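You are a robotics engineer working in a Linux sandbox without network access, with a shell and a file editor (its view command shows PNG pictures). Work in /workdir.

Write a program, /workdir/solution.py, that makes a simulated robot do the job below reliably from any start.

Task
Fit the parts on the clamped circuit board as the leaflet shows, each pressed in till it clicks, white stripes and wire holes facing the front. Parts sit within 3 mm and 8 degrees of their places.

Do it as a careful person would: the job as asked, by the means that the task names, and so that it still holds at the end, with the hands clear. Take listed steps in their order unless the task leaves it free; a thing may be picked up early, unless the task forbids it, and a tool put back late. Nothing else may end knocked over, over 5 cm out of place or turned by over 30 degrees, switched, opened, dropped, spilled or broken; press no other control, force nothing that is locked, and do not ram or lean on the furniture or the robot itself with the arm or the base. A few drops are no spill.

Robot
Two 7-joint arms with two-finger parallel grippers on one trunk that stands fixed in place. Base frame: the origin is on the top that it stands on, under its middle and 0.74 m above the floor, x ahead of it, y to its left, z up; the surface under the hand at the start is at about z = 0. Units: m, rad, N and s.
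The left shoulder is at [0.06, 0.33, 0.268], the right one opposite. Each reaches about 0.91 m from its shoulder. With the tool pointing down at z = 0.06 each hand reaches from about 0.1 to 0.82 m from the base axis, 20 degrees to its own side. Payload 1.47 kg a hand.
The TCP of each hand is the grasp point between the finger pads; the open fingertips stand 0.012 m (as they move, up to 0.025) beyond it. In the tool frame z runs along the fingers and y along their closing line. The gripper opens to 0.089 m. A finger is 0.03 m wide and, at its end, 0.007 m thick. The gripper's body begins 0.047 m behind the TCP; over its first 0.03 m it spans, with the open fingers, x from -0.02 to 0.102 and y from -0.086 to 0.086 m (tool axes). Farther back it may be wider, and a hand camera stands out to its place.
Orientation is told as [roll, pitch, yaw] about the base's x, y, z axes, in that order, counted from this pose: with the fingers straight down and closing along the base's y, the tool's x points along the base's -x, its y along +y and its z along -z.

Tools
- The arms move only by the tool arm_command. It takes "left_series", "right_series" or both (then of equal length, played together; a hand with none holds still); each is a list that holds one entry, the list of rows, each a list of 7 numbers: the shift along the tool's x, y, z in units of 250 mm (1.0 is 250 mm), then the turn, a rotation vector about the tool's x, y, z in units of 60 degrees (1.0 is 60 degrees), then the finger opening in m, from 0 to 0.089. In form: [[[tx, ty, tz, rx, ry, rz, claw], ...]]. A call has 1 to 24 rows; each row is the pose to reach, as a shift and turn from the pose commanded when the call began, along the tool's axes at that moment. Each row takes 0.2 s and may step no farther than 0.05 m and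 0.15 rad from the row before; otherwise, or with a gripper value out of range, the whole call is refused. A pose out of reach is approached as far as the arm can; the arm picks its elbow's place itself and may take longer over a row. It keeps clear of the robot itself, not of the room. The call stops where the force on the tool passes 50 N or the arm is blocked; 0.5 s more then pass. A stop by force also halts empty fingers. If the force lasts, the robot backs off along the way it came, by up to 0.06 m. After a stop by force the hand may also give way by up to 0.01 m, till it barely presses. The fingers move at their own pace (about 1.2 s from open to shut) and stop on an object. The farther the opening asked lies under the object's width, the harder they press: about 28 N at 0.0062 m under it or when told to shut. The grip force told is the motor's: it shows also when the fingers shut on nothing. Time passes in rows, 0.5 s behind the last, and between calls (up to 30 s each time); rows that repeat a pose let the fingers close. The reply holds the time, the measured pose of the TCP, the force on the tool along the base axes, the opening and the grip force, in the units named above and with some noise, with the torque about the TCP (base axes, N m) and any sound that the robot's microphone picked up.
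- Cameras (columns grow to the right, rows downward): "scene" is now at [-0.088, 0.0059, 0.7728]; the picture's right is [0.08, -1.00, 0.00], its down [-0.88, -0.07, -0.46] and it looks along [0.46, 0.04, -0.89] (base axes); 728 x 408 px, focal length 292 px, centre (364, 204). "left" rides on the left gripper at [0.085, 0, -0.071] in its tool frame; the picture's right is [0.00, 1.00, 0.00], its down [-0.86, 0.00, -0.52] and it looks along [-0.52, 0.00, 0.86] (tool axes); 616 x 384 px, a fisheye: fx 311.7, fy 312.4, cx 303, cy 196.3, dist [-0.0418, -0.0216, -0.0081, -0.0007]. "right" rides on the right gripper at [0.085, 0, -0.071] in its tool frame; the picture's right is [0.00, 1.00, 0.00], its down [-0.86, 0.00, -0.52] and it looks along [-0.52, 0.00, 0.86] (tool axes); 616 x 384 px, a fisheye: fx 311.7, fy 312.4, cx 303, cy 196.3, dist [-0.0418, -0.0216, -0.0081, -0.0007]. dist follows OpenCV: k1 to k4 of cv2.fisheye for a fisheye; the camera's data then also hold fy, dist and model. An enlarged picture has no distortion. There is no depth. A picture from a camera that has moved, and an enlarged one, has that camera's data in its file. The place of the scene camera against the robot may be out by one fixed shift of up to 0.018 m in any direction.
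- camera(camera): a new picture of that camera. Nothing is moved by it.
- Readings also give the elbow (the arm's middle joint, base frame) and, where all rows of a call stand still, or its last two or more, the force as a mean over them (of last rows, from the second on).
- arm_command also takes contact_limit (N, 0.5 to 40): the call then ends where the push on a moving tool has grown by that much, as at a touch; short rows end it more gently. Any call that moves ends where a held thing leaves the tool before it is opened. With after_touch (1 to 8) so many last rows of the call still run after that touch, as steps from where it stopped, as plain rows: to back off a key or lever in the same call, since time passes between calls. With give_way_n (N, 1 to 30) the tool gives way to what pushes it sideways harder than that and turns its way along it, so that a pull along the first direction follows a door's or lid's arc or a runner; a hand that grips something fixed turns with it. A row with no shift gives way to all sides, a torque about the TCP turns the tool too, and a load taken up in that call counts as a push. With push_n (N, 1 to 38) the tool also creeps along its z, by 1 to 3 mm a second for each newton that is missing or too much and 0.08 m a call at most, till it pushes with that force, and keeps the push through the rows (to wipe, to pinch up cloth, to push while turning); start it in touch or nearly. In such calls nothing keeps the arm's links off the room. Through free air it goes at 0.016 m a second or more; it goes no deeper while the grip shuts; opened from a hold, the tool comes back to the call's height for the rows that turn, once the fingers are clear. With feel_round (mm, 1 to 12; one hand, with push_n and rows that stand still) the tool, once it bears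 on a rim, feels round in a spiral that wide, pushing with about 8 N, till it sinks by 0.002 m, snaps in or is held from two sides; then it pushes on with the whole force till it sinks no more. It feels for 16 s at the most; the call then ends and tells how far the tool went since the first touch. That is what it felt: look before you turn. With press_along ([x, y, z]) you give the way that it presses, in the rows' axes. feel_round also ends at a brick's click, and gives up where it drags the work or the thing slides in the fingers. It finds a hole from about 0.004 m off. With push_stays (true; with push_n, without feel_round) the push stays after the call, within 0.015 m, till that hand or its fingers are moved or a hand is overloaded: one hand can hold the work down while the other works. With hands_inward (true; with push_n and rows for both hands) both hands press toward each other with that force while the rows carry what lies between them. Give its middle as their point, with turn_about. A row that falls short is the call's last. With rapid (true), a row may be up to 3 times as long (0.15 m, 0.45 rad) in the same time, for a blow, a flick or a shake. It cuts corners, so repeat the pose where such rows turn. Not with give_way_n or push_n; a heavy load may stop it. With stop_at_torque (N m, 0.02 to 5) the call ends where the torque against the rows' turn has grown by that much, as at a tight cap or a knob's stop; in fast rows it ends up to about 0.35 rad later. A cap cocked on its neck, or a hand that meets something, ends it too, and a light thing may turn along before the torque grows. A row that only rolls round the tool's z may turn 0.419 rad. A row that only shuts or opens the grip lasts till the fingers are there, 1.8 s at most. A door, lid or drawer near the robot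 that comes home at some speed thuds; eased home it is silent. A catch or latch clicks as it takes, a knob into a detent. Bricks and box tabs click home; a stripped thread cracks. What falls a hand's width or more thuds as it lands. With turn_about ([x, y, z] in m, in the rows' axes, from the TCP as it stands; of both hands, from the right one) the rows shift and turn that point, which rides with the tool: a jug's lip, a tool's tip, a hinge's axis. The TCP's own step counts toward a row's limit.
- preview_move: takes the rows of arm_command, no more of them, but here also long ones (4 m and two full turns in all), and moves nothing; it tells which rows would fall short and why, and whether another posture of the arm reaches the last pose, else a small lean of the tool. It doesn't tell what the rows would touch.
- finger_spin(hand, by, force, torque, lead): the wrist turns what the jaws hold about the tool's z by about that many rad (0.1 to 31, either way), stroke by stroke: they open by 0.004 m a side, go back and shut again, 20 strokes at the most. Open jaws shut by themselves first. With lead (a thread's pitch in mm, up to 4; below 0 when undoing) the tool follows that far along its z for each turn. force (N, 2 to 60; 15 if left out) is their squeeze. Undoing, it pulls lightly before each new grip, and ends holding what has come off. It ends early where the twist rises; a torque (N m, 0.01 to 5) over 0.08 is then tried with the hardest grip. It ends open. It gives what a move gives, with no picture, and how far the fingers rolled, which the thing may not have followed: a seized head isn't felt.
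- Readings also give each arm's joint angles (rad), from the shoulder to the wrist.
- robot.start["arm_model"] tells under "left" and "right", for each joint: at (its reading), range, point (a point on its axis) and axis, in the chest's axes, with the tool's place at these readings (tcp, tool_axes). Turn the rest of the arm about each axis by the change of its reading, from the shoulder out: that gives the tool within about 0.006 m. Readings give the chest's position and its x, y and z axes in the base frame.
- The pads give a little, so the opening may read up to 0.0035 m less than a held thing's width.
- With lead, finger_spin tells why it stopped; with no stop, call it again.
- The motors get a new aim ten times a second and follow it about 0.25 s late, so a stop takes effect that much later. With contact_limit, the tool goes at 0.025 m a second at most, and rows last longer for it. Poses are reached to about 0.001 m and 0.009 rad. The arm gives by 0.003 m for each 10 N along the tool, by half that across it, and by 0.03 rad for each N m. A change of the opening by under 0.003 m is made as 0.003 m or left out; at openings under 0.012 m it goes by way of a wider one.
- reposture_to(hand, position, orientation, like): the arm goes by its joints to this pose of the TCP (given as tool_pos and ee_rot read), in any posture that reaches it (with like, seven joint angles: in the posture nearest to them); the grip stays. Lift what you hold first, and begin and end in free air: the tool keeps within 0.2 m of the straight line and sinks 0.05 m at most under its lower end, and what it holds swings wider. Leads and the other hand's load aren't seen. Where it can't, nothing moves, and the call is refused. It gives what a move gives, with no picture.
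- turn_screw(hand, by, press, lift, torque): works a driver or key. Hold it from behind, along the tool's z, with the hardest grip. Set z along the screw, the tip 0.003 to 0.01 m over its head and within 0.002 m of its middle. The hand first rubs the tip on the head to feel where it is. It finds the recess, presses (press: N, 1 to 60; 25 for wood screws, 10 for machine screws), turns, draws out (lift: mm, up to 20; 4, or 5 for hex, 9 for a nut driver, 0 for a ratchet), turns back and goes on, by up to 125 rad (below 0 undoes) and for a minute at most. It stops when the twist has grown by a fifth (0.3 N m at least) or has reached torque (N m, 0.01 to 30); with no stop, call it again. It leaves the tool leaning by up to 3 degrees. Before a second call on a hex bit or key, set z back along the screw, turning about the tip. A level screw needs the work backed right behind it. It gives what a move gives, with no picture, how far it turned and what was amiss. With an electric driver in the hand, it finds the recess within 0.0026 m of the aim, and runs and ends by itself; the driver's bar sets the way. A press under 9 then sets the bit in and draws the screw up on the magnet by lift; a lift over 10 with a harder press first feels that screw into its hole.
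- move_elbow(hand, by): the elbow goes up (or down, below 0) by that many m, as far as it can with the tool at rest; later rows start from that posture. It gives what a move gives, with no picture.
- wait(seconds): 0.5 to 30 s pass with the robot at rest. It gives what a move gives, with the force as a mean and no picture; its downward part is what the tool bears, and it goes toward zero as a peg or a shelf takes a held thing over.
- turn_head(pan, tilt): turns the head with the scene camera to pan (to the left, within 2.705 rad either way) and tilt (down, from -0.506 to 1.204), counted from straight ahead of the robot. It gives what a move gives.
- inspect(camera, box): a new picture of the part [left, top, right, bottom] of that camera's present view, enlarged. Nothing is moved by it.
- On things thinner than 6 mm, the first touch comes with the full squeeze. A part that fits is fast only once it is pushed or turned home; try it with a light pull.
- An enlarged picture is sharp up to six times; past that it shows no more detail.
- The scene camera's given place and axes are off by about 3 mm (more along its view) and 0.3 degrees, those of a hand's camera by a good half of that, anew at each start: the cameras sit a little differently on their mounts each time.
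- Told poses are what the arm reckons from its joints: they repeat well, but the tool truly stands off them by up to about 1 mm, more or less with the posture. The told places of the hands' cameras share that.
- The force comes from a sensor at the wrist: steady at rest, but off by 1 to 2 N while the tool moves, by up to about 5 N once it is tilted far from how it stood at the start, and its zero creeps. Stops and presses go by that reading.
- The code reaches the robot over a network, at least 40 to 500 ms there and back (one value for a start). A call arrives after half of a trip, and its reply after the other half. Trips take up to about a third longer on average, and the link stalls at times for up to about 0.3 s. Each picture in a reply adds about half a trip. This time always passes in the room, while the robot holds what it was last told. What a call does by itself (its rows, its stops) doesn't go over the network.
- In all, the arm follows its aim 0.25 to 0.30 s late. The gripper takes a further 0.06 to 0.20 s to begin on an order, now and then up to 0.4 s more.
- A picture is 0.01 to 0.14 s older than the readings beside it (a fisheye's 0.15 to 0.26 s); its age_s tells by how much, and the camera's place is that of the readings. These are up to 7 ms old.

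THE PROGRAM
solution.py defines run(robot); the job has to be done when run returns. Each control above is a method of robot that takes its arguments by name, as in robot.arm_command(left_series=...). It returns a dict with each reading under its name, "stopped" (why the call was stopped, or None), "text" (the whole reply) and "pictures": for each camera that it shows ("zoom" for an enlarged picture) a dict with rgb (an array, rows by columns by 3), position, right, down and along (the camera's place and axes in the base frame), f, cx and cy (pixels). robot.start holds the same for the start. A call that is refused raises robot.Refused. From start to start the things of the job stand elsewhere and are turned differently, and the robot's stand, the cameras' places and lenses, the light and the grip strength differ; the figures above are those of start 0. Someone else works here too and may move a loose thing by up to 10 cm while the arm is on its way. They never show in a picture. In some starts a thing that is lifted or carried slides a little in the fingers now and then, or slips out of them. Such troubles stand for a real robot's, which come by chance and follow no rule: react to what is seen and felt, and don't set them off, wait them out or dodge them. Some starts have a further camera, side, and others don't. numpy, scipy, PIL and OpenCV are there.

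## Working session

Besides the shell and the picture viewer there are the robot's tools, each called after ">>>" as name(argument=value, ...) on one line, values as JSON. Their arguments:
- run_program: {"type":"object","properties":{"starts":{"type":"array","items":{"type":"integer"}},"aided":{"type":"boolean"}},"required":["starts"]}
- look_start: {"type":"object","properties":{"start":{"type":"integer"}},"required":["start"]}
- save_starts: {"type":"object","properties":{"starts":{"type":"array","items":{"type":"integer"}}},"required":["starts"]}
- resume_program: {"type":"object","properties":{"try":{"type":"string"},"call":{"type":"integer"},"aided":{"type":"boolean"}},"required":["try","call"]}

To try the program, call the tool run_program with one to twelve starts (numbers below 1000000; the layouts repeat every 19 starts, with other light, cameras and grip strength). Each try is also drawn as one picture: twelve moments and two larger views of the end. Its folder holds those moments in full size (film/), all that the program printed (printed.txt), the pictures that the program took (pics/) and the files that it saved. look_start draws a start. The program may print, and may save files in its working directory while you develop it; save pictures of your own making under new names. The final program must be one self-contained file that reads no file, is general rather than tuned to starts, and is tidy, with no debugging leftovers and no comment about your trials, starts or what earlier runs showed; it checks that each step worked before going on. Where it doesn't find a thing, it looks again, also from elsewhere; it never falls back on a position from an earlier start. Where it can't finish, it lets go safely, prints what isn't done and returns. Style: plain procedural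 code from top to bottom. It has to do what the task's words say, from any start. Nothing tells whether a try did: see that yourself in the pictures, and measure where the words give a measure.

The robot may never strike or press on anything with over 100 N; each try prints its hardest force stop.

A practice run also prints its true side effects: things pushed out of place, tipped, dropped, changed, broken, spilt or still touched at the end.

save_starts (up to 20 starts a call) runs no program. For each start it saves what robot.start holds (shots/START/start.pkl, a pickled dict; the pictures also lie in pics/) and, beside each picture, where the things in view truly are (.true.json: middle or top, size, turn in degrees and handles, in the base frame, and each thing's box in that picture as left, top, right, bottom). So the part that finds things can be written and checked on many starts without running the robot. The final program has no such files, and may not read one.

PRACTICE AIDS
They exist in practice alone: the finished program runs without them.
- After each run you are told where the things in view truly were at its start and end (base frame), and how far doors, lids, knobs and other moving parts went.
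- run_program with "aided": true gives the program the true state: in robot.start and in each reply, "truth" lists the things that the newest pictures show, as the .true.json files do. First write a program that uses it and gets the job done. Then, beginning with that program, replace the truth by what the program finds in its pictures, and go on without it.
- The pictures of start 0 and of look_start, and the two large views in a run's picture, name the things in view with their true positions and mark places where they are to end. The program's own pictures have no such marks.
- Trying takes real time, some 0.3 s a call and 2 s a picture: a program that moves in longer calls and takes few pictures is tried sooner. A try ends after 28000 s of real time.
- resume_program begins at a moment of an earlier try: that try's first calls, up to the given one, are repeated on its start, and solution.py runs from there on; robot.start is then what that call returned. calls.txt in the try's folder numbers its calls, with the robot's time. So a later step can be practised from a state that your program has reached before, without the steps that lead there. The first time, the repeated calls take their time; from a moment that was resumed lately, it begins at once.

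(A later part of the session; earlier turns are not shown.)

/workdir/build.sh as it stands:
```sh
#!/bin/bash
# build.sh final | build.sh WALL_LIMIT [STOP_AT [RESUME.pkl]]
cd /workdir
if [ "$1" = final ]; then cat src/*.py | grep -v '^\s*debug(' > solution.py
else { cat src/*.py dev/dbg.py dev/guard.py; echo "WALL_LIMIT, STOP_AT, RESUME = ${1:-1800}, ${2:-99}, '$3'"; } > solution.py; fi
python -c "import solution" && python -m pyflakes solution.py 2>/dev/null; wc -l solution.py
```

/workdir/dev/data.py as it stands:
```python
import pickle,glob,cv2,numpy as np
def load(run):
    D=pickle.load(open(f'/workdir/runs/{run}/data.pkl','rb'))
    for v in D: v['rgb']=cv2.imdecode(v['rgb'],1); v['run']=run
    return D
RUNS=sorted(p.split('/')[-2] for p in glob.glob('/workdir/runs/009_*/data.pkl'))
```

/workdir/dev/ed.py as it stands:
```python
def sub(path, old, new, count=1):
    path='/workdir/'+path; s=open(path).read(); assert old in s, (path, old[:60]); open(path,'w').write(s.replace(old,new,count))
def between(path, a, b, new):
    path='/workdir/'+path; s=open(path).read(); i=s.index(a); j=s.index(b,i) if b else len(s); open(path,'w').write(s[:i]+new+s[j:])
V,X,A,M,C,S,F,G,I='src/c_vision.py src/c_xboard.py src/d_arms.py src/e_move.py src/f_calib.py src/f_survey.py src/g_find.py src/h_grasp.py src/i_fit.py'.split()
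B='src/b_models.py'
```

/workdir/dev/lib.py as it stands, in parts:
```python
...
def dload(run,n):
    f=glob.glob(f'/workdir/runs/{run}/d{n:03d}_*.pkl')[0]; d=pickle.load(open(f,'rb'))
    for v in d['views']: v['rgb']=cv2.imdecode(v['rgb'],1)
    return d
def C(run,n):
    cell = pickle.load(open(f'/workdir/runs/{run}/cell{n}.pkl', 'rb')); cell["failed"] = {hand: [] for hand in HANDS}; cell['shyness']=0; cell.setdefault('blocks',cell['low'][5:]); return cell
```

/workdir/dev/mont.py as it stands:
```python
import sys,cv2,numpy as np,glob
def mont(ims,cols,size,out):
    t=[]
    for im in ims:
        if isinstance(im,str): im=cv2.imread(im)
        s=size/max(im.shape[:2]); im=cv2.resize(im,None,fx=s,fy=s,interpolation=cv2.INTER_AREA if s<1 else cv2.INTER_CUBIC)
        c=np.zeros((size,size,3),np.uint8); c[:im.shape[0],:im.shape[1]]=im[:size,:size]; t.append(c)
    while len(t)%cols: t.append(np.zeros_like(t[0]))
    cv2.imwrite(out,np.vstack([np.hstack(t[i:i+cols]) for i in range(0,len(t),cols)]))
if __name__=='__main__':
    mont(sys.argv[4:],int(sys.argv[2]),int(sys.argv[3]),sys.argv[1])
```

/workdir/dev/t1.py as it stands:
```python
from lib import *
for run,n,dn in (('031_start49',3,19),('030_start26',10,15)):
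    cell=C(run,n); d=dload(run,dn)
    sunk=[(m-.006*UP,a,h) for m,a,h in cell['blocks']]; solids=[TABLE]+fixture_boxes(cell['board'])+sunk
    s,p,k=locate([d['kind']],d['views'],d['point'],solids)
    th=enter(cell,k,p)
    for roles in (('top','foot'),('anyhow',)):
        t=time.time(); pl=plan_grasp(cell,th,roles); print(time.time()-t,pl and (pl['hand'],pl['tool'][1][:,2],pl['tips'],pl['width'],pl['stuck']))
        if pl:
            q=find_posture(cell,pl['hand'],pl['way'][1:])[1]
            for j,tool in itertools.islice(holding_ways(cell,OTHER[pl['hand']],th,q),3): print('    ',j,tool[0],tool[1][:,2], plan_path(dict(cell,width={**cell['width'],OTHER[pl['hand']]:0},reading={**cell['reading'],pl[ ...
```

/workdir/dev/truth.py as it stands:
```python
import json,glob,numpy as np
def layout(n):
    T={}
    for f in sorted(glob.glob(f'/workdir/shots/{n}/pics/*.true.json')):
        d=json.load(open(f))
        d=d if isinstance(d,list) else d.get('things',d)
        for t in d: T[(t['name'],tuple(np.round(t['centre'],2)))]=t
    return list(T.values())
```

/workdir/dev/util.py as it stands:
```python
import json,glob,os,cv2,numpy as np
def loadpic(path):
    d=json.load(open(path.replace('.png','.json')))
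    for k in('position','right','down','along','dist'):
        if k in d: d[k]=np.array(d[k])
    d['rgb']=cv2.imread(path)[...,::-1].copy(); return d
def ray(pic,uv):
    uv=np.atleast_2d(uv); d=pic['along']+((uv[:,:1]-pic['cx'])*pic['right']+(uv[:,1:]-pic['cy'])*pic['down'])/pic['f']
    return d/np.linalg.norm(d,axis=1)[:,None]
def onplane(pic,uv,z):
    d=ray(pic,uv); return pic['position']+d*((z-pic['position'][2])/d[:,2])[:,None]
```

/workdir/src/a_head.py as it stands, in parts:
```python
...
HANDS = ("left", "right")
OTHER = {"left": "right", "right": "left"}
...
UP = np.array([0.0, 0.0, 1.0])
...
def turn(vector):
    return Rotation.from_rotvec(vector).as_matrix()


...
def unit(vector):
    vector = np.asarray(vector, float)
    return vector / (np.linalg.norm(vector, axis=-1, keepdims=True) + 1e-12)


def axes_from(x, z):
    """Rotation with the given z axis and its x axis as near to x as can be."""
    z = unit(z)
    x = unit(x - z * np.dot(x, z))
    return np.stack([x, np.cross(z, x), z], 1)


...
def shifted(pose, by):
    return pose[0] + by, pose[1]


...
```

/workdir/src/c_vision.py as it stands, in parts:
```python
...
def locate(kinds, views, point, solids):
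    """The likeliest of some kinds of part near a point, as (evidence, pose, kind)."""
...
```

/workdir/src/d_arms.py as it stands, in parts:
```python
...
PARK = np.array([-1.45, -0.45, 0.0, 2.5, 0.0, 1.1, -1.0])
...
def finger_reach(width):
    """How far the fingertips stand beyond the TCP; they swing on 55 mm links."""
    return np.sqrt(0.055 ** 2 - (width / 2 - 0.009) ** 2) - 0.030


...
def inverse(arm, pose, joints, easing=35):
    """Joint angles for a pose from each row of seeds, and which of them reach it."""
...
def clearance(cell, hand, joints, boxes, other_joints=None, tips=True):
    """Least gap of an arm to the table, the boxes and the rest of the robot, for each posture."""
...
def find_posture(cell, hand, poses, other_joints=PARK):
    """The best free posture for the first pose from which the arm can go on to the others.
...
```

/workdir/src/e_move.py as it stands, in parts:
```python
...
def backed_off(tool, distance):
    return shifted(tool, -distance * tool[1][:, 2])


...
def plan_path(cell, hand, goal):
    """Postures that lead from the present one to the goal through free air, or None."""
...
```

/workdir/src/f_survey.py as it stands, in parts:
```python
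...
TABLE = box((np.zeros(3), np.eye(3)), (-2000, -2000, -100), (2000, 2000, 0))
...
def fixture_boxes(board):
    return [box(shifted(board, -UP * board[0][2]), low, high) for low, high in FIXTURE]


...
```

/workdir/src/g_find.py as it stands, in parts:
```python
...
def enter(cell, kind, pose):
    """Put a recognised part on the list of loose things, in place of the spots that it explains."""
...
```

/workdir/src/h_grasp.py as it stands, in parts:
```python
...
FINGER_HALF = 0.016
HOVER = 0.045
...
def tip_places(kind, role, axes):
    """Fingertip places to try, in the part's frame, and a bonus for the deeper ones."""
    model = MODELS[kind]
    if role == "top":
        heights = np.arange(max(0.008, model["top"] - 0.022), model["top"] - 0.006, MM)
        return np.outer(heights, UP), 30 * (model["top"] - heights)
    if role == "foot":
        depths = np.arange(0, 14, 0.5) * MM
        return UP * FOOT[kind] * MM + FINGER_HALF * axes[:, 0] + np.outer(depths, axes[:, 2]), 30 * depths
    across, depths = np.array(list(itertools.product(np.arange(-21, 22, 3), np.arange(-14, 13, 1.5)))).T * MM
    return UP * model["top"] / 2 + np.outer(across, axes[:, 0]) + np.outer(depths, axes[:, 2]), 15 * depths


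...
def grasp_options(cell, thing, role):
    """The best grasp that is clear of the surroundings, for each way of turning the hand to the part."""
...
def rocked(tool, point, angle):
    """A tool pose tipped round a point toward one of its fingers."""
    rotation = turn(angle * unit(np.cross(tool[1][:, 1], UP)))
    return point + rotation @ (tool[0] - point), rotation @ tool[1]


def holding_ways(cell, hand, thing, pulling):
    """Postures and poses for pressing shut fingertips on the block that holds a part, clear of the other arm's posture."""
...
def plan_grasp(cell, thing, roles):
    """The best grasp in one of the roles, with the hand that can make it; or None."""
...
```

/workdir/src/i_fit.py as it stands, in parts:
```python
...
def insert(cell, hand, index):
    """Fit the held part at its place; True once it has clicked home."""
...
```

```bash
cd /workdir && python - <<'EOF'
import sys; sys.path.insert(0,'dev')
from ed import *
sub(G,'np.outer(depths, axes[:, 2]), 15 * depths','np.outer(depths, axes[:, 2]), 15 * depths - 1500 * across ** 2')
sub(G,'Fingertip places to try, in the part\'s frame, and a bonus for the deeper ones.','Fingertip places to try, in the part\'s frame, and a bonus for the deeper and more central ones.')
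EOF
cd dev; export OMP_NUM_THREADS=1; sed -i "s/pl\['way'\]\[1:\]/pl['way']/" t1.py; python t1.py
```

```text
0.18741512298583984 None
12.982563972473145 ('right', array([-0.274,  0.253, -0.928]), array([ 0.28 , -0.37 ,  0.023]), np.float64(0.012000000000000009), True)
4.79365611076355 ('left', array([ 0.005,  0.001, -1.   ]), array([0.46 , 0.231, 0.025]), np.float64(0.021979652226583178), True)
     [0.577 0.692 0.102 1.668 1.036 0.944 1.017] [0.457 0.16  0.04 ] [-0.355  0.662 -0.66 ] True
     [ 1.121  0.537 -0.132  1.95  -0.937  0.143 -1.916] [0.385 0.222 0.041] [ 0.432  0.364 -0.825] True
     [ 1.035  0.532 -0.001  1.916 -2.039  0.279  2.28 ] [0.381 0.219 0.04 ] [ 0.574  0.485 -0.66 ] True
7.605748176574707 ('left', array([ 0.005,  0.001, -1.   ]), array([0.46 , 0.231, 0.018]), np.float64(0.021931492096039153), True)
     [ 1.525  0.545 -0.536  1.991  2.599  0.211 -2.347] [0.412 0.161 0.04 ] [ 0.429  0.617 -0.66 ] True
     [ 1.115  0.487 -0.103  1.967 -1.006  0.426 -1.49 ] [0.409 0.172 0.041] [ 0.545  0.147 -0.825] True
     [ 1.056  0.488  0.037  2.004 -1.592  0.599  2.204] [0.405 0.171 0.04 ] [ 0.725  0.195 -0.66 ] True
```

```bash
cd /workdir/dev; export OMP_NUM_THREADS=1; cat > t1.py <<'EOF'
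from lib import *
run,n,dn='031_start49',3,19
cell=C(run,n); d=dload(run,dn)
sunk=[(m-.006*UP,a,h) for m,a,h in cell['blocks']]; solids=[TABLE]+fixture_boxes(cell['board'])+sunk
s,p,k=locate([d['kind']],d['views'],d['point'],solids)
th=enter(cell,k,p)
for o in sorted(grasp_options(cell,th,'anyhow'),key=lambda o:-o['merit']):
    if abs(o['tool'][1][2,1])>.1: continue
    way=[backed_off(o['tool'],HOVER),o['tool']]+[rocked(o['tool'],p[0],a) for a in (-.42,.42)]
    for hand in HANDS:
        c=dict(cell,width={**cell['width'],hand:o['opening']}); f=find_posture(c,hand,way)
        if f: print(round(o['merit'],2),o['width'].round(3),o['tool'][1][:,2],hand,round(f[0],2),f[1].round(1),len(list(itertools.islice(holding_ways(c,OTHER[hand],th,f[1]),10))))
EOF
python t1.py
```

```text
2.1 0.012 [-0.274  0.253 -0.928] right 2.25 [-1.8 -1.2  1.4  2.6  1.   1.7  2.6] 0
2.1 0.012 [-0.274  0.253 -0.928] right 0.11 [-0.4 -0.2 -0.   2.7  0.2  1.   0.3] 1
2.06 0.026 [-0.256 -0.288 -0.923] right 1.13 [ 0.1 -0.3 -0.   2.8 -0.3  1.  -0.5] 0
```

```bash
cd /workdir && python - <<'EOF'
import sys; sys.path.insert(0,'dev')
from ed import *
between(G,'    shut = dict(cell, width={**cell["width"], hand: 0})','def plan_grasp(','''    shut, shoulder = dict(cell, width={**cell["width"], hand: 0}), cell["arm"][hand]["points"][0]
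    for point in points[usable][np.argsort(away[usable] + 0.5 * np.linalg.norm(points[usable] - shoulder, axis=1))][:12]:
        homeward = unit((shoulder - point) * (1, 1, 0))
        for aside, lean, roll in itertools.product((0, -0.5, 0.5, -1.1, 1.1), (0.6, 0.95), (0, np.pi)):
            rotation = axes_from(UP, -UP * np.cos(lean) - turn(UP * aside) @ homeward * np.sin(lean)) @ turn(UP * roll)
            tool = backed_off((point + UP * FINGER_HALF * np.sin(lean), rotation), finger_reach(0))
            found = find_posture(shut, hand, [shifted(tool, 0.04 * UP), tool], pulling)
            if found and found[0] < 3 and clearance(shut, hand, found[1], [], pulling)[0] > 0.025:
                yield found[1], tool


''')
EOF
cd dev; export OMP_NUM_THREADS=1; python t1.py;  cat > t1.py <<'EOF'
from lib import *
for run,n,dn in (('031_start49',3,19),('030_start26',10,15)):
    cell=C(run,n); d=dload(run,dn)
    sunk=[(m-.006*UP,a,h) for m,a,h in cell['blocks']]; solids=[TABLE]+fixture_boxes(cell['board'])+sunk
    s,p,k=locate([d['kind']],d['views'],d['point'],solids)
    th=enter(cell,k,p)
    t=time.time(); pl=plan_grasp(cell,th,('top','foot')) or plan_grasp(cell,th,('anyhow',)); print(time.time()-t,pl and (pl['hand'],pl['tool'][1][:,2],pl['tips'],pl['width'],pl['stuck']))
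    c=dict(cell,width={**cell['width'],pl['hand']:pl['opening']})
    q=find_posture(c,pl['hand'],pl['way'])[1]; q=inverse(cell['arm'][pl['hand']],pl['tool'],q,easing=0)[0][0]
    for j,tool in itertools.islice(holding_ways(c,OTHER[pl['hand']],th,q),4): print('    ',j,tool[0]+tool[1][:,2]*.024,tool[1][:,2], plan_path(dict(c,width={**c['width'],OTHER[pl['hand']]:0},reading={**cell['reading'],pl['hand']+'_joint angles':q,OTHER[pl['hand']]+'_joint angles':PARK}),OTHER[pl['hand']],j) is not None)
EOF
python t1.py
```

```text
2.1 0.012 [-0.274  0.253 -0.928] right 2.25 [-1.8 -1.2  1.4  2.6  1.   1.7  2.6] 0
2.1 0.012 [-0.274  0.253 -0.928] right 0.11 [-0.4 -0.2 -0.   2.7  0.2  1.   0.3] 1
2.06 0.026 [-0.256 -0.288 -0.923] right 1.13 [ 0.1 -0.3 -0.   2.8 -0.3  1.  -0.5] 0
11.883861780166626 ('right', array([-0.274,  0.253, -0.928]), array([ 0.28 , -0.37 ,  0.023]), np.float64(0.012000000000000009), True)
     [ 0.98   0.947  0.128  1.312  1.441  0.386 -1.87 ] [ 0.407 -0.388  0.025] [-0.04  -0.812 -0.582] True
14.252515077590942 ('left', array([ 0.005,  0.001, -1.   ]), array([0.46 , 0.231, 0.025]), np.float64(0.021979652226583178), True)
     [ 1.127  0.428 -0.032  2.123 -2.025  0.538  2.488] [0.395 0.175 0.025] [ 0.719  0.38  -0.582] True
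     [ 1.042  0.595  0.004  2.349  0.001 -0.753 -0.003] [0.369 0.203 0.025] [ 0.407  0.704 -0.582] True
     [ 1.159  0.452 -0.11   2.04  -1.11   0.269 -1.584] [0.369 0.203 0.021] [ 0.482  0.293 -0.825] True
     [ 1.186  0.449 -0.034  2.09  -2.012  0.53   2.47 ] [0.368 0.203 0.025] [ 0.695  0.423 -0.582] True
```

```bash
cd /workdir && ./build.sh 2400; cd dev; export OMP_NUM_THREADS=1; timeout 300 python fake.py 1 "range(0,3)" 2>&1 | tail -8 | cut -c1-250
```

```text
2050 solution.py
0 (0.38, 0) calls 338 t 536 short [] cpu 10
1 (0.38, 0.15) calls 391 t 624 short [] cpu 11
2 (0.38, -0.15) calls 336 t 535 short [] cpu 11
{'plan foot': 32, 'plan anyhow': 7, 'put down': 7, 'plan top': 1}
```

>>> run_program(starts=[44,45,46,48,50,51,52,53,54,55,56,68])

```text
start 44: the program ran to its end; ended at 1256 s after 715 calls; force stops 0; side effects: none; picture: runs/033_start44/film.png
truly, at the start (base frame, m): mains terminal middle [0.458, 0.03, 0.007], turned 93.0 degrees; film capacitor middle [0.45, -0.398, 0.006], turned -106.0 degrees; ring choke middle [0.391, 0.4, 0.015], turned -65.0 degrees; dimming module middle [0.28, -0.145, 0.016], turned 73.0 degrees; bulk capacitor middle [0.553, 0.156, 0.011], turned 91.0 degrees; bulk capacitor middle [0.406, 0.119, 0.017], turned 3.0 degrees; power transformer middle [0.471, -0.295, 0.017], turned 55.0 degrees; transistor cooler middle [0.431, 0.2, 0.008], turned 78.0 degrees; output capacitor middle [0.237, -0.386, 0.008], turned -28.0 degrees; output capacitor middle [0.201, -0.248, 0.008], turned -122.0 degrees; output terminal middle [0.188, -0.039, 0.007], turned -146.0 degrees; leaflet middle [0.613, -0.095, 0.133], turned -91.0 degrees; right kitting block middle [0.32, -0.267, 0.006],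 turned -87.0 degrees; left kitting block middle [0.298, 0.316, 0.006], turned -91.0 degrees
truly, at the end (base frame, m): mains terminal middle [0.296, 0.092, 0.03], turned -90.0 degrees; film capacitor middle [0.358, 0.092, 0.031], turned -90.0 degrees; ring choke middle [0.358, 0.046, 0.035], turned -90.0 degrees; dimming module middle [0.3, 0.046, 0.03], turned -90.0 degrees; bulk capacitor middle [0.36, 0.002, 0.039], turned -90.0 degrees; bulk capacitor middle [0.302, 0.005, 0.04], turned -90.0 degrees; power transformer middle [0.356, -0.047, 0.036], turned -91.0 degrees; transistor cooler middle [0.296, -0.047, 0.036], turned -90.0 degrees; output capacitor middle [0.334, -0.096, 0.034], turned -90.0 degrees; output capacitor middle [0.37, -0.095, 0.034], turned -90.0 degrees; output terminal middle [0.296, -0.096, 0.03], turned -90.0 degrees
All parts are fitted and clicked home.

start 45: the program ran to its end; ended at 205 s after 134 calls; force stops 0; side effects: none; picture: runs/033_start45/film.png
truly, at the start (base frame, m): mains terminal middle [0.515, 0.052, 0.007], turned 114.0 degrees; film capacitor middle [0.239, -0.099, 0.006], turned 158.0 degrees; ring choke middle [0.154, 0.255, 0.009], turned -69.0 degrees; dimming module middle [0.164, -0.227, 0.008], turned 146.0 degrees; bulk capacitor middle [0.225, 0.302, 0.011], turned 45.0 degrees; bulk capacitor middle [0.461, 0.23, 0.027], turned -44.0 degrees; power transformer middle [0.627, -0.298, 0.017], turned 38.0 degrees; transistor cooler middle [0.532, 0.253, 0.008], turned 90.0 degrees; output capacitor middle [0.212, -0.189, 0.008], turned -75.0 degrees; output capacitor middle [0.306, -0.221, 0.008], turned 57.0 degrees; output terminal middle [0.49, -0.402, 0.007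], turned 84.0 degrees; right kitting block middle [0.359, -0.326, 0.006], turned -89.0 degrees; left kitting block middle [0.37, 0.23, 0.006], turned -90.0 degrees; leaflet middle [0.656, -0.018, 0.133], turned -87.0 degrees
truly, at the end (base frame, m): mains terminal middle [0.48, 0.041, 0.007], turned 123.0 degrees; film capacitor middle [0.239, -0.099, 0.006], turned 158.0 degrees; ring choke middle [0.154, 0.255, 0.009], turned -69.0 degrees; dimming module middle [0.164, -0.227, 0.008], turned 146.0 degrees; bulk capacitor middle [0.225, 0.302, 0.011], turned 45.0 degrees; bulk capacitor middle [0.461, 0.23, 0.027], turned -44.0 degrees; power transformer middle [0.627, -0.298, 0.017], turned 38.0 degrees; transistor cooler middle [0.532, 0.253, 0.008], turned 90.0 degrees; output capacitor middle [0.212, -0.189, 0.008], turned -75.0 degrees; output capacitor middle [0.306, -0.221, 0.008], turned 57.0 degrees; output terminal middle [0.49, -0.402, 0.007], turned 84.0 degrees
Not done: mains terminal, output terminal, dimming module, film capacitor, output capacitor, output capacitor, ring choke, transistor cooler, transformer, bulk capacitor, bulk capacitor not fitted.

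start 46: the program ran to its end; ended at 1361 s after 858 calls; force stops 0; side effects: none; picture: runs/033_start46/film.png
truly, at the start (base frame, m): mains terminal middle [0.461, -0.039, 0.009], turned -76.0 degrees; film capacitor middle [0.482, -0.21, 0.006], turned 62.0 degrees; ring choke middle [0.261, 0.077, 0.009], turned 45.0 degrees; dimming module middle [0.144, -0.215, 0.008], turned 111.0 degrees; bulk capacitor middle [0.471, 0.352, 0.011], turned 40.0 degrees; bulk capacitor middle [0.37, 0.326, 0.014], turned 59.0 degrees; power transformer middle [0.268, -0.206, 0.017], turned -180.0 degrees; transistor cooler middle [0.556, 0.187, 0.008], turned -25.0 degrees; output capacitor middle [0.218, -0.206, 0.008], turned -97.0 degrees; output capacitor middle [0.289, -0.055, 0.008], turned 158.0 degrees; output terminal middle [0.47, 0.007, 0.007], turned 100.0 degrees; right kitting block middle [0.37, -0.33, 0.006], turned -90.0 degrees; left kitting block middle [0.335, 0.236, 0.006], turned -97.0 degrees; leaflet middle [0.62, -0.074, 0.133], turned -89.0 degrees
truly, at the end (base frame, m): mains terminal middle [0.346, 0.042, 0.03], turned -90.0 degrees; film capacitor middle [0.408, 0.042, 0.031], turned -90.0 degrees; ring choke middle [0.408, -0.004, 0.035], turned -90.0 degrees; dimming module middle [0.349, -0.004, 0.031], turned -90.0 degrees; bulk capacitor middle [0.41, -0.048, 0.039], turned -90.0 degrees; bulk capacitor middle [0.352, -0.047, 0.039], turned -90.0 degrees; power transformer middle [0.406, -0.097, 0.036], turned -90.0 degrees; transistor cooler middle [0.346, -0.097, 0.036], turned -90.0 degrees; output capacitor middle [0.42, -0.146, 0.034], turned -90.0 degrees; output capacitor middle [0.384,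 -0.146, 0.034], turned -90.0 degrees; output terminal middle [0.346, -0.146, 0.03], turned -90.0 degrees
All parts are fitted and clicked home.

start 48: the program ran to its end; ended at 1125 s after 652 calls; force stops 0; side effects: none; picture: runs/033_start48/film.png
truly, at the start (base frame, m): mains terminal middle [0.189, 0.129, 0.007], turned -134.0 degrees; film capacitor middle [0.458, -0.226, 0.006], turned 23.0 degrees; ring choke middle [0.328, 0.391, 0.012], turned 174.0 degrees; dimming module middle [0.199, -0.013, 0.008], turned 97.0 degrees; bulk capacitor middle [0.191, 0.201, 0.011], turned 106.0 degrees; bulk capacitor middle [0.47, 0.144, 0.011], turned -176.0 degrees; power transformer middle [0.347, -0.402, 0.017], turned -139.0 degrees; transistor cooler middle [0.416, 0.509, 0.008], turned -36.0 degrees; output capacitor middle [0.468, -0.091, 0.008], turned 0.0 degrees; output capacitor middle [0.224, -0.135, 0.008], turned 166.0 degrees; output terminal middle [0.078, -0.235, 0.007], turned 155.0 degrees; left kitting block middle [0.353, 0.301, 0.006], turned -86.0 degrees; right kitting block middle [0.32, -0.23, 0.006], turned -90.0 degrees; leaflet middle [0.613, 0.04, 0.133], turned -103.0 degrees; board carton middle [0.66, -0.45, 0.06], turned -86.0 degrees
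truly, at the end (base frame, m): mains terminal middle [0.296, 0.142, 0.03], turned -90.0 degrees; film capacitor middle [0.358, 0.142, 0.031], turned -90.0 degrees; ring choke middle [0.358, 0.096, 0.035], turned -91.0 degrees; dimming module middle [0.3, 0.096, 0.03], turned -90.0 degrees; bulk capacitor middle [0.36, 0.052, 0.039], turned -90.0 degrees; bulk capacitor middle [0.302, 0.053, 0.039], turned -90.0 degrees; power transformer middle [0.356, 0.003, 0.036], turned -90.0 degrees; transistor cooler middle [0.296, 0.003, 0.036], turned -90.0 degrees; output capacitor middle [0.334, -0.046, 0.034], turned -90.0 degrees; output capacitor middle [0.37, -0.045, 0.034], turned -90.0 degrees; output terminal middle [0.296, -0.046, 0.03], turned -90.0 degrees
All parts are fitted and clicked home.

start 50: the program ran to its end; ended at 1372 s after 742 calls; force stops 0; side effects: none; picture: runs/033_start50/film.png
truly, at the start (base frame, m): mains terminal middle [0.169, 0.231, 0.007], turned 119.0 degrees; film capacitor middle [0.279, 0.095, 0.006], turned -147.0 degrees; ring choke middle [0.191, 0.371, 0.009], turned -152.0 degrees; dimming module middle [0.331, 0.006, 0.016], turned -109.0 degrees; bulk capacitor middle [0.509, 0.157, 0.011], turned 48.0 degrees; bulk capacitor middle [0.516, 0.291, 0.011], turned 50.0 degrees; power transformer middle [0.457, -0.285, 0.017], turned -64.0 degrees; transistor cooler middle [0.218, 0.17, 0.008], turned 30.0 degrees; output capacitor middle [0.527, -0.083, 0.008], turned 43.0 degrees; output capacitor middle [0.486, -0.229, 0.008], turned 36.0 degrees; output terminal middle [0.192, 0.031, 0.007], turned -127.0 degrees; right kitting block middle [0.37, -0.13, 0.006], turned -90.0 degrees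; leaflet middle [0.665, 0.154, 0.133], turned -89.0 degrees; left kitting block middle [0.37, 0.43, 0.006], turned -90.0 degrees
truly, at the end (base frame, m): mains terminal middle [0.346, 0.242, 0.03], turned -90.0 degrees; film capacitor middle [0.408, 0.242, 0.031], turned -90.0 degrees; ring choke middle [0.408, 0.196, 0.035], turned -91.0 degrees; dimming module middle [0.35, 0.196, 0.03], turned -90.0 degrees; bulk capacitor middle [0.41, 0.153, 0.039], turned -90.0 degrees; bulk capacitor middle [0.352, 0.153, 0.039], turned -90.0 degrees; power transformer middle [0.406, 0.103, 0.036], turned -90.0 degrees; transistor cooler middle [0.346, 0.103, 0.036], turned -90.0 degrees; output capacitor middle [0.384, 0.054, 0.034], turned -90.0 degrees; output capacitor middle [0.42, 0.054, 0.034], turned -90.0 degrees; output terminal middle [0.346, 0.054, 0.03], turned -90.0 degrees; left kitting block middle [0.37, 0.43, 0.006], turned -90.0 degrees
All parts are fitted and clicked home.

start 51: the program ran to its end; ended at 974 s after 624 calls; force stops 0; side effects: none; picture: runs/033_start51/film.png
truly, at the start (base frame, m): mains terminal middle [0.45, 0.017, 0.007], turned -57.0 degrees; film capacitor middle [0.466, -0.282, 0.006], turned 161.0 degrees; ring choke middle [0.431, 0.455, 0.009], turned -58.0 degrees; dimming module middle [0.18, -0.099, 0.008], turned 38.0 degrees; bulk capacitor middle [0.465, 0.17, 0.011], turned 136.0 degrees; bulk capacitor middle [0.118, 0.166, 0.011], turned -40.0 degrees; power transformer middle [0.162, -0.337, 0.017], turned -49.0 degrees; transistor cooler middle [0.189, 0.04, 0.008], turned -178.0 degrees; output capacitor middle [0.219, -0.012, 0.008], turned 70.0 degrees; output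 capacitor middle [0.231, -0.324, 0.008], turned -39.0 degrees; output terminal middle [0.497, -0.15, 0.007], turned -76.0 degrees; board carton middle [0.66, -0.45, 0.06], turned -86.0 degrees; left kitting block middle [0.32, 0.33, 0.006], turned -90.0 degrees; leaflet middle [0.609, 0.114, 0.133], turned -91.0 degrees; right kitting block middle [0.32, -0.23, 0.006], turned -90.0 degrees
truly, at the end (base frame, m): mains terminal middle [0.296, 0.142, 0.03], turned -90.0 degrees; film capacitor middle [0.358, 0.142, 0.031], turned -90.0 degrees; ring choke middle [0.358, 0.096, 0.035], turned -90.0 degrees; dimming module middle [0.3, 0.096, 0.03], turned -90.0 degrees; bulk capacitor middle [0.465, 0.17, 0.011], turned 136.0 degrees; bulk capacitor middle [0.118, 0.166, 0.011], turned -40.0 degrees; power transformer middle [0.162, -0.337, 0.017], turned -49.0 degrees; transistor cooler middle [0.296, 0.003, 0.036], turned -90.0 degrees; output capacitor middle [0.37, -0.046, 0.034], turned -90.0 degrees; output capacitor middle [0.334, -0.046, 0.034], turned -90.0 degrees; output terminal middle [0.296, -0.046, 0.03], turned -90.0 degrees
Not done: transformer, bulk capacitor, bulk capacitor not fitted.

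start 52: the program ran to its end; ended at 1213 s after 702 calls; force stops 0; side effects: none; picture: runs/033_start52/film.png
truly, at the start (base frame, m): mains terminal middle [0.459, 0.027, 0.007], turned 168.0 degrees; film capacitor middle [0.469, -0.323, 0.006], turned -26.0 degrees; ring choke middle [0.389, 0.019, 0.013], turned -159.0 degrees; dimming module middle [0.413, -0.348, 0.012], turned -179.0 degrees; bulk capacitor middle [0.312, 0.284, 0.011], turned -118.0 degrees; bulk capacitor middle [0.095, 0.163, 0.011], turned -52.0 degrees; power transformer middle [0.212, -0.207, 0.017], turned 26.0 degrees; transistor cooler middle [0.248, -0.099, 0.008], turned 95.0 degrees; output capacitor middle [0.242, -0.327, 0.008], turned -95.0 degrees; output capacitor middle [0.408, -0.568, 0.008], turned -23.0 degrees; output terminal middle [0.199, -0.464, 0.007], turned 132.0 degrees; leaflet middle [0.617, -0.144, 0.133], turned -93.0 degrees; left kitting block middle [0.37, 0.13, 0.006], turned -90.0 degrees; right kitting block middle [0.37, -0.432, 0.006], turned -90.0 degrees
truly, at the end (base frame, m): mains terminal middle [0.346, -0.058, 0.03], turned -90.0 degrees; film capacitor middle [0.408, -0.058, 0.031], turned -90.0 degrees; ring choke middle [0.408, -0.104, 0.035], turned 90.0 degrees; dimming module middle [0.35, -0.104, 0.03], turned -90.0 degrees; bulk capacitor middle [0.352, -0.148, 0.039], turned -90.0 degrees; bulk capacitor middle [0.41, -0.148, 0.039], turned -90.0 degrees; power transformer middle [0.406, -0.197, 0.036], turned -90.0 degrees; transistor cooler middle [0.346, -0.197, 0.036], turned -90.0 degrees; output capacitor middle [0.42, -0.246, 0.034], turned -90.0 degrees; output capacitor middle [0.384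, -0.246, 0.034], turned -90.0 degrees; output terminal middle [0.346, -0.246, 0.03], turned -90.0 degrees; right kitting block middle [0.37, -0.432, 0.006], turned -90.0 degrees
All parts are fitted and clicked home.

start 53: the program ran to its end; ended at 1294 s after 669 calls; force stops 0; side effects: none; picture: runs/033_start53/film.png
truly, at the start (base frame, m): mains terminal middle [0.275, 0.149, 0.007], turned -38.0 degrees; film capacitor middle [0.499, 0.01, 0.006], turned -148.0 degrees; ring choke middle [0.488, 0.288, 0.009], turned -100.0 degrees; dimming module middle [0.209, 0.019, 0.008], turned -96.0 degrees; bulk capacitor middle [0.207, 0.101, 0.011], turned -23.0 degrees; bulk capacitor middle [0.187, 0.15, 0.011], turned 0.0 degrees; power transformer middle [0.497, -0.058, 0.017], turned -103.0 degrees; transistor cooler middle [0.424, 0.362, 0.011], turned 141.0 degrees; output capacitor middle [0.484, -0.174, 0.008], turned 91.0 degrees; output capacitor middle [0.343, -0.13, 0.008], turned 68.0 degrees; output terminal middle [0.545, -0.28, 0.007], turned -23.0 degrees; right kitting block middle [0.37, -0.23, 0.006], turned -90.0 degrees; leaflet middle [0.639, -0.014, 0.133], turned -89.0 degrees; left kitting block middle [0.309, 0.357, 0.006], turned -88.0 degrees; board carton middle [0.71, -0.45, 0.06], turned -86.0 degrees
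truly, at the end (base frame, m): mains terminal middle [0.346, 0.142, 0.03], turned -90.0 degrees; film capacitor middle [0.408, 0.142, 0.031], turned -90.0 degrees; ring choke middle [0.408, 0.096, 0.035], turned 90.0 degrees; dimming module middle [0.35, 0.096, 0.03], turned -90.0 degrees; bulk capacitor middle [0.41, 0.052, 0.039], turned -90.0 degrees; bulk capacitor middle [0.352, 0.052, 0.039], turned -90.0 degrees; power transformer middle [0.406, 0.003, 0.036], turned -90.0 degrees; transistor cooler middle [0.346, 0.003, 0.036], turned -90.0 degrees; output capacitor middle [0.384, -0.046, 0.034], turned -90.0 degrees; output capacitor middle [0.42, -0.046, 0.034], turned -90.0 degrees; output terminal middle [0.346, -0.046, 0.03], turned -89.0 degrees; left kitting block middle [0.309, 0.357, 0.006], turned -88.0 degrees
All parts are fitted and clicked home.

start 54: the program ran to its end; ended at 699 s after 354 calls; force stops 0; side effects: none; picture: runs/033_start54/film.png
truly, at the start (base frame, m): mains terminal middle [0.501, 0.263, 0.007], turned -28.0 degrees; film capacitor middle [0.334, -0.454, 0.006], turned -79.0 degrees; ring choke middle [0.081, 0.21, 0.009], turned -53.0 degrees; dimming module middle [0.113, -0.178, 0.008], turned -104.0 degrees; bulk capacitor middle [0.095, 0.148, 0.011], turned -102.0 degrees; bulk capacitor middle [0.152, 0.179, 0.011], turned -164.0 degrees; power transformer middle [0.436, -0.195, 0.019], turned 33.0 degrees; transistor cooler middle [0.427, -0.066, 0.008], turned -119.0 degrees; output capacitor middle [0.301, -0.36, 0.008], turned -85.0 degrees; output capacitor middle [0.455, -0.27, 0.008], turned 89.0 degrees; output terminal middle [0.186, -0.411, 0.007], turned 80.0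 degrees; leaflet middle [0.606, -0.021, 0.133], turned -82.0 degrees; right kitting block middle [0.343, -0.279, 0.006], turned -98.0 degrees; left kitting block middle [0.32, 0.28, 0.006], turned -90.0 degrees; board carton middle [0.66, -0.5, 0.06], turned -86.0 degrees
truly, at the end (base frame, m): mains terminal middle [0.296, 0.092, 0.03], turned -90.0 degrees; film capacitor middle [0.358, 0.092, 0.031], turned -90.0 degrees; ring choke middle [0.081, 0.21, 0.009], turned -53.0 degrees; dimming module middle [0.3, 0.046, 0.03], turned -90.0 degrees; bulk capacitor middle [0.095, 0.148, 0.011], turned -102.0 degrees; bulk capacitor middle [0.152, 0.179, 0.011], turned -164.0 degrees; power transformer middle [0.436, -0.195, 0.019], turned 33.0 degrees; transistor cooler middle [0.427, -0.066, 0.008], turned -119.0 degrees; output capacitor middle [0.301, -0.36, 0.008], turned -85.0 degrees; output capacitor middle [0.455, -0.27, 0.008], turned 89.0 degrees; output terminal middle [0.296, -0.096, 0.03], turned -90.0 degrees
Not done: output capacitor, output capacitor, ring choke, transistor cooler, transformer, bulk capacitor, bulk capacitor not fitted.

start 55: the program ran to its end; ended at 1403 s after 706 calls; force stops 0; side effects: none; picture: runs/033_start55/film.png
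truly, at the start (base frame, m): mains terminal middle [0.56, 0.398, 0.007], turned -86.0 degrees; film capacitor middle [0.38, -0.3, 0.006], turned -32.0 degrees; ring choke middle [0.191, 0.453, 0.009], turned -129.0 degrees; dimming module middle [0.259, 0.065, 0.008], turned 82.0 degrees; bulk capacitor middle [0.261, 0.131, 0.011], turned -173.0 degrees; bulk capacitor middle [0.49, 0.381, 0.014], turned 1.0 degrees; power transformer middle [0.254, -0.328, 0.017], turned -114.0 degrees; transistor cooler middle [0.449, 0.265, 0.01], turned 162.0 degrees; output capacitor middle [0.266, 0.025, 0.008], turned 31.0 degrees; output capacitor middle [0.485, -0.053, 0.008], turned 137.0 degrees; output terminal middle [0.233, -0.064, 0.007], turned -74.0 degrees; leaflet middle [0.628, 0.096, 0.133], turned -91.0 degrees; left kitting block middle [0.37, 0.38, 0.006], turned -90.0 degrees; right kitting block middle [0.37, -0.18, 0.006], turned -90.0 degrees
truly, at the end (base frame, m): mains terminal middle [0.346, 0.192, 0.03], turned -90.0 degrees; film capacitor middle [0.408, 0.192, 0.031], turned -90.0 degrees; ring choke middle [0.408, 0.146, 0.035], turned -90.0 degrees; dimming module middle [0.35, 0.146, 0.03], turned -90.0 degrees; bulk capacitor middle [0.352, 0.102, 0.039], turned -90.0 degrees; bulk capacitor middle [0.41, 0.102, 0.039], turned -90.0 degrees; power transformer middle [0.406, 0.053, 0.036], turned -90.0 degrees; transistor cooler middle [0.346, 0.053, 0.036], turned -90.0 degrees; output capacitor middle [0.42, 0.005, 0.034], turned -90.0 degrees; output capacitor middle [0.384, 0.004, 0.034], turned -90.0 degrees; output terminal middle [0.346, 0.004, 0.03], turned -90.0 degrees; left kitting block middle [0.37, 0.38, 0.006], turned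 -90.0 degrees
All parts are fitted and clicked home.

start 56: the program ran to its end; ended at 1019 s after 608 calls; force stops 0; side effects: none; picture: runs/033_start56/film.png
truly, at the start (base frame, m): mains terminal middle [0.388, 0.371, 0.007], turned 21.0 degrees; film capacitor middle [0.278, -0.034, 0.006], turned 166.0 degrees; ring choke middle [0.484, 0.059, 0.009], turned -72.0 degrees; dimming module middle [0.105, -0.191, 0.008], turned -52.0 degrees; bulk capacitor middle [0.22, -0.011, 0.011], turned -28.0 degrees; bulk capacitor middle [0.224, 0.221, 0.011], turned 90.0 degrees; power transformer middle [0.185, -0.421, 0.017], turned -60.0 degrees; transistor cooler middle [0.132, 0.191, 0.008], turned 160.0 degrees; output capacitor middle [0.51, -0.295, 0.008], turned 68.0 degrees; output capacitor middle [0.284, -0.139, 0.008], turned 73.0 degrees; output terminal middle [0.498, -0.166, 0.007], turned -37.0 degrees; leaflet middle [0.649, -0.008, 0.133], turned -88.0 degrees; left kitting block middle [0.37, 0.23, 0.006], turned -90.0 degrees; right kitting block middle [0.37, -0.33, 0.006], turned -90.0 degrees
truly, at the end (base frame, m): mains terminal middle [0.346, 0.042, 0.03], turned -90.0 degrees; film capacitor middle [0.408, 0.042, 0.031], turned -90.0 degrees; ring choke middle [0.428, 0.02, 0.037], turned -59.0 degrees; dimming module middle [0.35, -0.004, 0.03], turned -90.0 degrees; bulk capacitor middle [0.22, -0.011, 0.011], turned -28.0 degrees; bulk capacitor middle [0.224, 0.221, 0.011], turned 90.0 degrees; power transformer middle [0.185, -0.421, 0.017], turned -60.0 degrees; transistor cooler middle [0.132, 0.191, 0.008], turned 160.0 degrees; output capacitor middle [0.384, -0.146, 0.034], turned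 -90.0 degrees; output capacitor middle [0.42, -0.146, 0.034], turned -90.0 degrees; output terminal middle [0.346, -0.146, 0.03], turned -90.0 degrees
Not done: ring choke, transistor cooler, transformer, bulk capacitor, bulk capacitor not fitted.

start 68: the program ran to its end; ended at 1172 s after 649 calls; force stops 2, the hardest at 50 N; side effects: none; picture: runs/033_start68/film.png
truly, at the start (base frame, m): mains terminal middle [0.134, 0.18, 0.007], turned -98.0 degrees; film capacitor middle [0.279, -0.37, 0.02], turned -43.0 degrees; ring choke middle [0.39, 0.0, 0.015], turned -4.0 degrees; dimming module middle [0.235, -0.078, 0.008], turned -35.0 degrees; bulk capacitor middle [0.461, 0.033, 0.011], turned -28.0 degrees; bulk capacitor middle [0.18, 0.075, 0.011], turned 138.0 degrees; power transformer middle [0.446, -0.588, 0.017], turned 72.0 degrees; transistor cooler middle [0.346, 0.013, 0.011], turned -73.0 degrees; output capacitor middle [0.399, -0.292, 0.016], turned 174.0 degrees; output capacitor middle [0.248, -0.31, 0.008], turned -118.0 degrees; output terminal middle [0.244, -0.187, 0.007], turned 23.0 degrees; leaflet middle [0.627, -0.091, 0.133], turned -87.0 degrees; right kitting block middle [0.382, -0.444, 0.006], turned -88.0 degrees; left kitting block middle [0.37, 0.13, 0.006], turned -90.0 degrees; board carton middle [0.71, -0.65, 0.06], turned -86.0 degrees
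truly, at the end (base frame, m): mains terminal middle [0.346, -0.058, 0.03], turned -90.0 degrees; film capacitor middle [0.284, -0.365, 0.026], turned -49.0 degrees; ring choke middle [0.39, 0.0, 0.015], turned -4.0 degrees; dimming module middle [0.35, -0.104, 0.03], turned -90.0 degrees; bulk capacitor middle [0.461, 0.033, 0.011], turned -28.0 degrees; bulk capacitor middle [0.18, 0.075, 0.011], turned 138.0 degrees; power transformer middle [0.446, -0.588, 0.017], turned 72.0 degrees; transistor cooler middle [0.346, 0.013, 0.011], turned -73.0 degrees; output capacitor middle [0.399, -0.292, 0.016], turned 174.0 degrees; output capacitor middle [0.248, -0.31, 0.008], turned -118.0 degrees; output terminal middle [0.346, -0.246, 0.03], turned -90.0 degrees; right kitting block middle [0.375, -0.446, 0.006], turned -94.0 degrees
Not done: film capacitor, output capacitor, output capacitor, ring choke, transistor cooler, transformer, bulk capacitor, bulk capacitor not fitted.
```

```bash
cd /workdir; ls; wc -l src/*.py; ls runs | tail -20; cat lg; cat build.sh
```

```text
build.sh
dev
keep
lg
pics
runs
shots
solution.py
src
start0
  104 src/a_head.py
  154 src/b_models.py
  296 src/c_vision.py
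   56 src/c_xboard.py
  151 src/d_arms.py
  215 src/e_move.py
   31 src/f_calib.py
  243 src/f_survey.py
  150 src/g_find.py
  344 src/h_grasp.py
  226 src/i_fit.py
 1970 total
031_start39
031_start40
031_start41
031_start42
031_start43
031_start47
031_start49
032_start47
033_start44
033_start45
033_start46
033_start48
033_start50
033_start51
033_start52
033_start53
033_start54
033_start55
033_start56
033_start68
#!/bin/bash
# usage: lg run [grep -v pattern]
grep -v "${2:-settle\|fits}\|^    \[" /workdir/runs/$1/log.txt | sed 's/np.float64//g; s/array//g; s/stopped in row \([0-9]*\) ([a-z]* hand): the force on the tool changed by as much as was asked; the commanded pose now lies on the row.s line, as far along as the tool got/LIM\1/; s/\([0-9]\.[0-9][0-9][0-9]\)[0-9]*/\1/g; s/  */ /g'| cut -c1-220
#!/bin/bash
# build.sh final | build.sh WALL_LIMIT [STOP_AT [RESUME.pkl]]
cd /workdir
if [ "$1" = final ]; then cat src/*.py | grep -v '^\s*debug(' > solution.py
else { cat src/*.py dev/dbg.py dev/guard.py; echo "WALL_LIMIT, STOP_AT, RESUME = ${1:-1800}, ${2:-99}, '$3'"; } > solution.py; fi
python -c "import solution" && python -m pyflakes solution.py 2>/dev/null; wc -l solution.py
```

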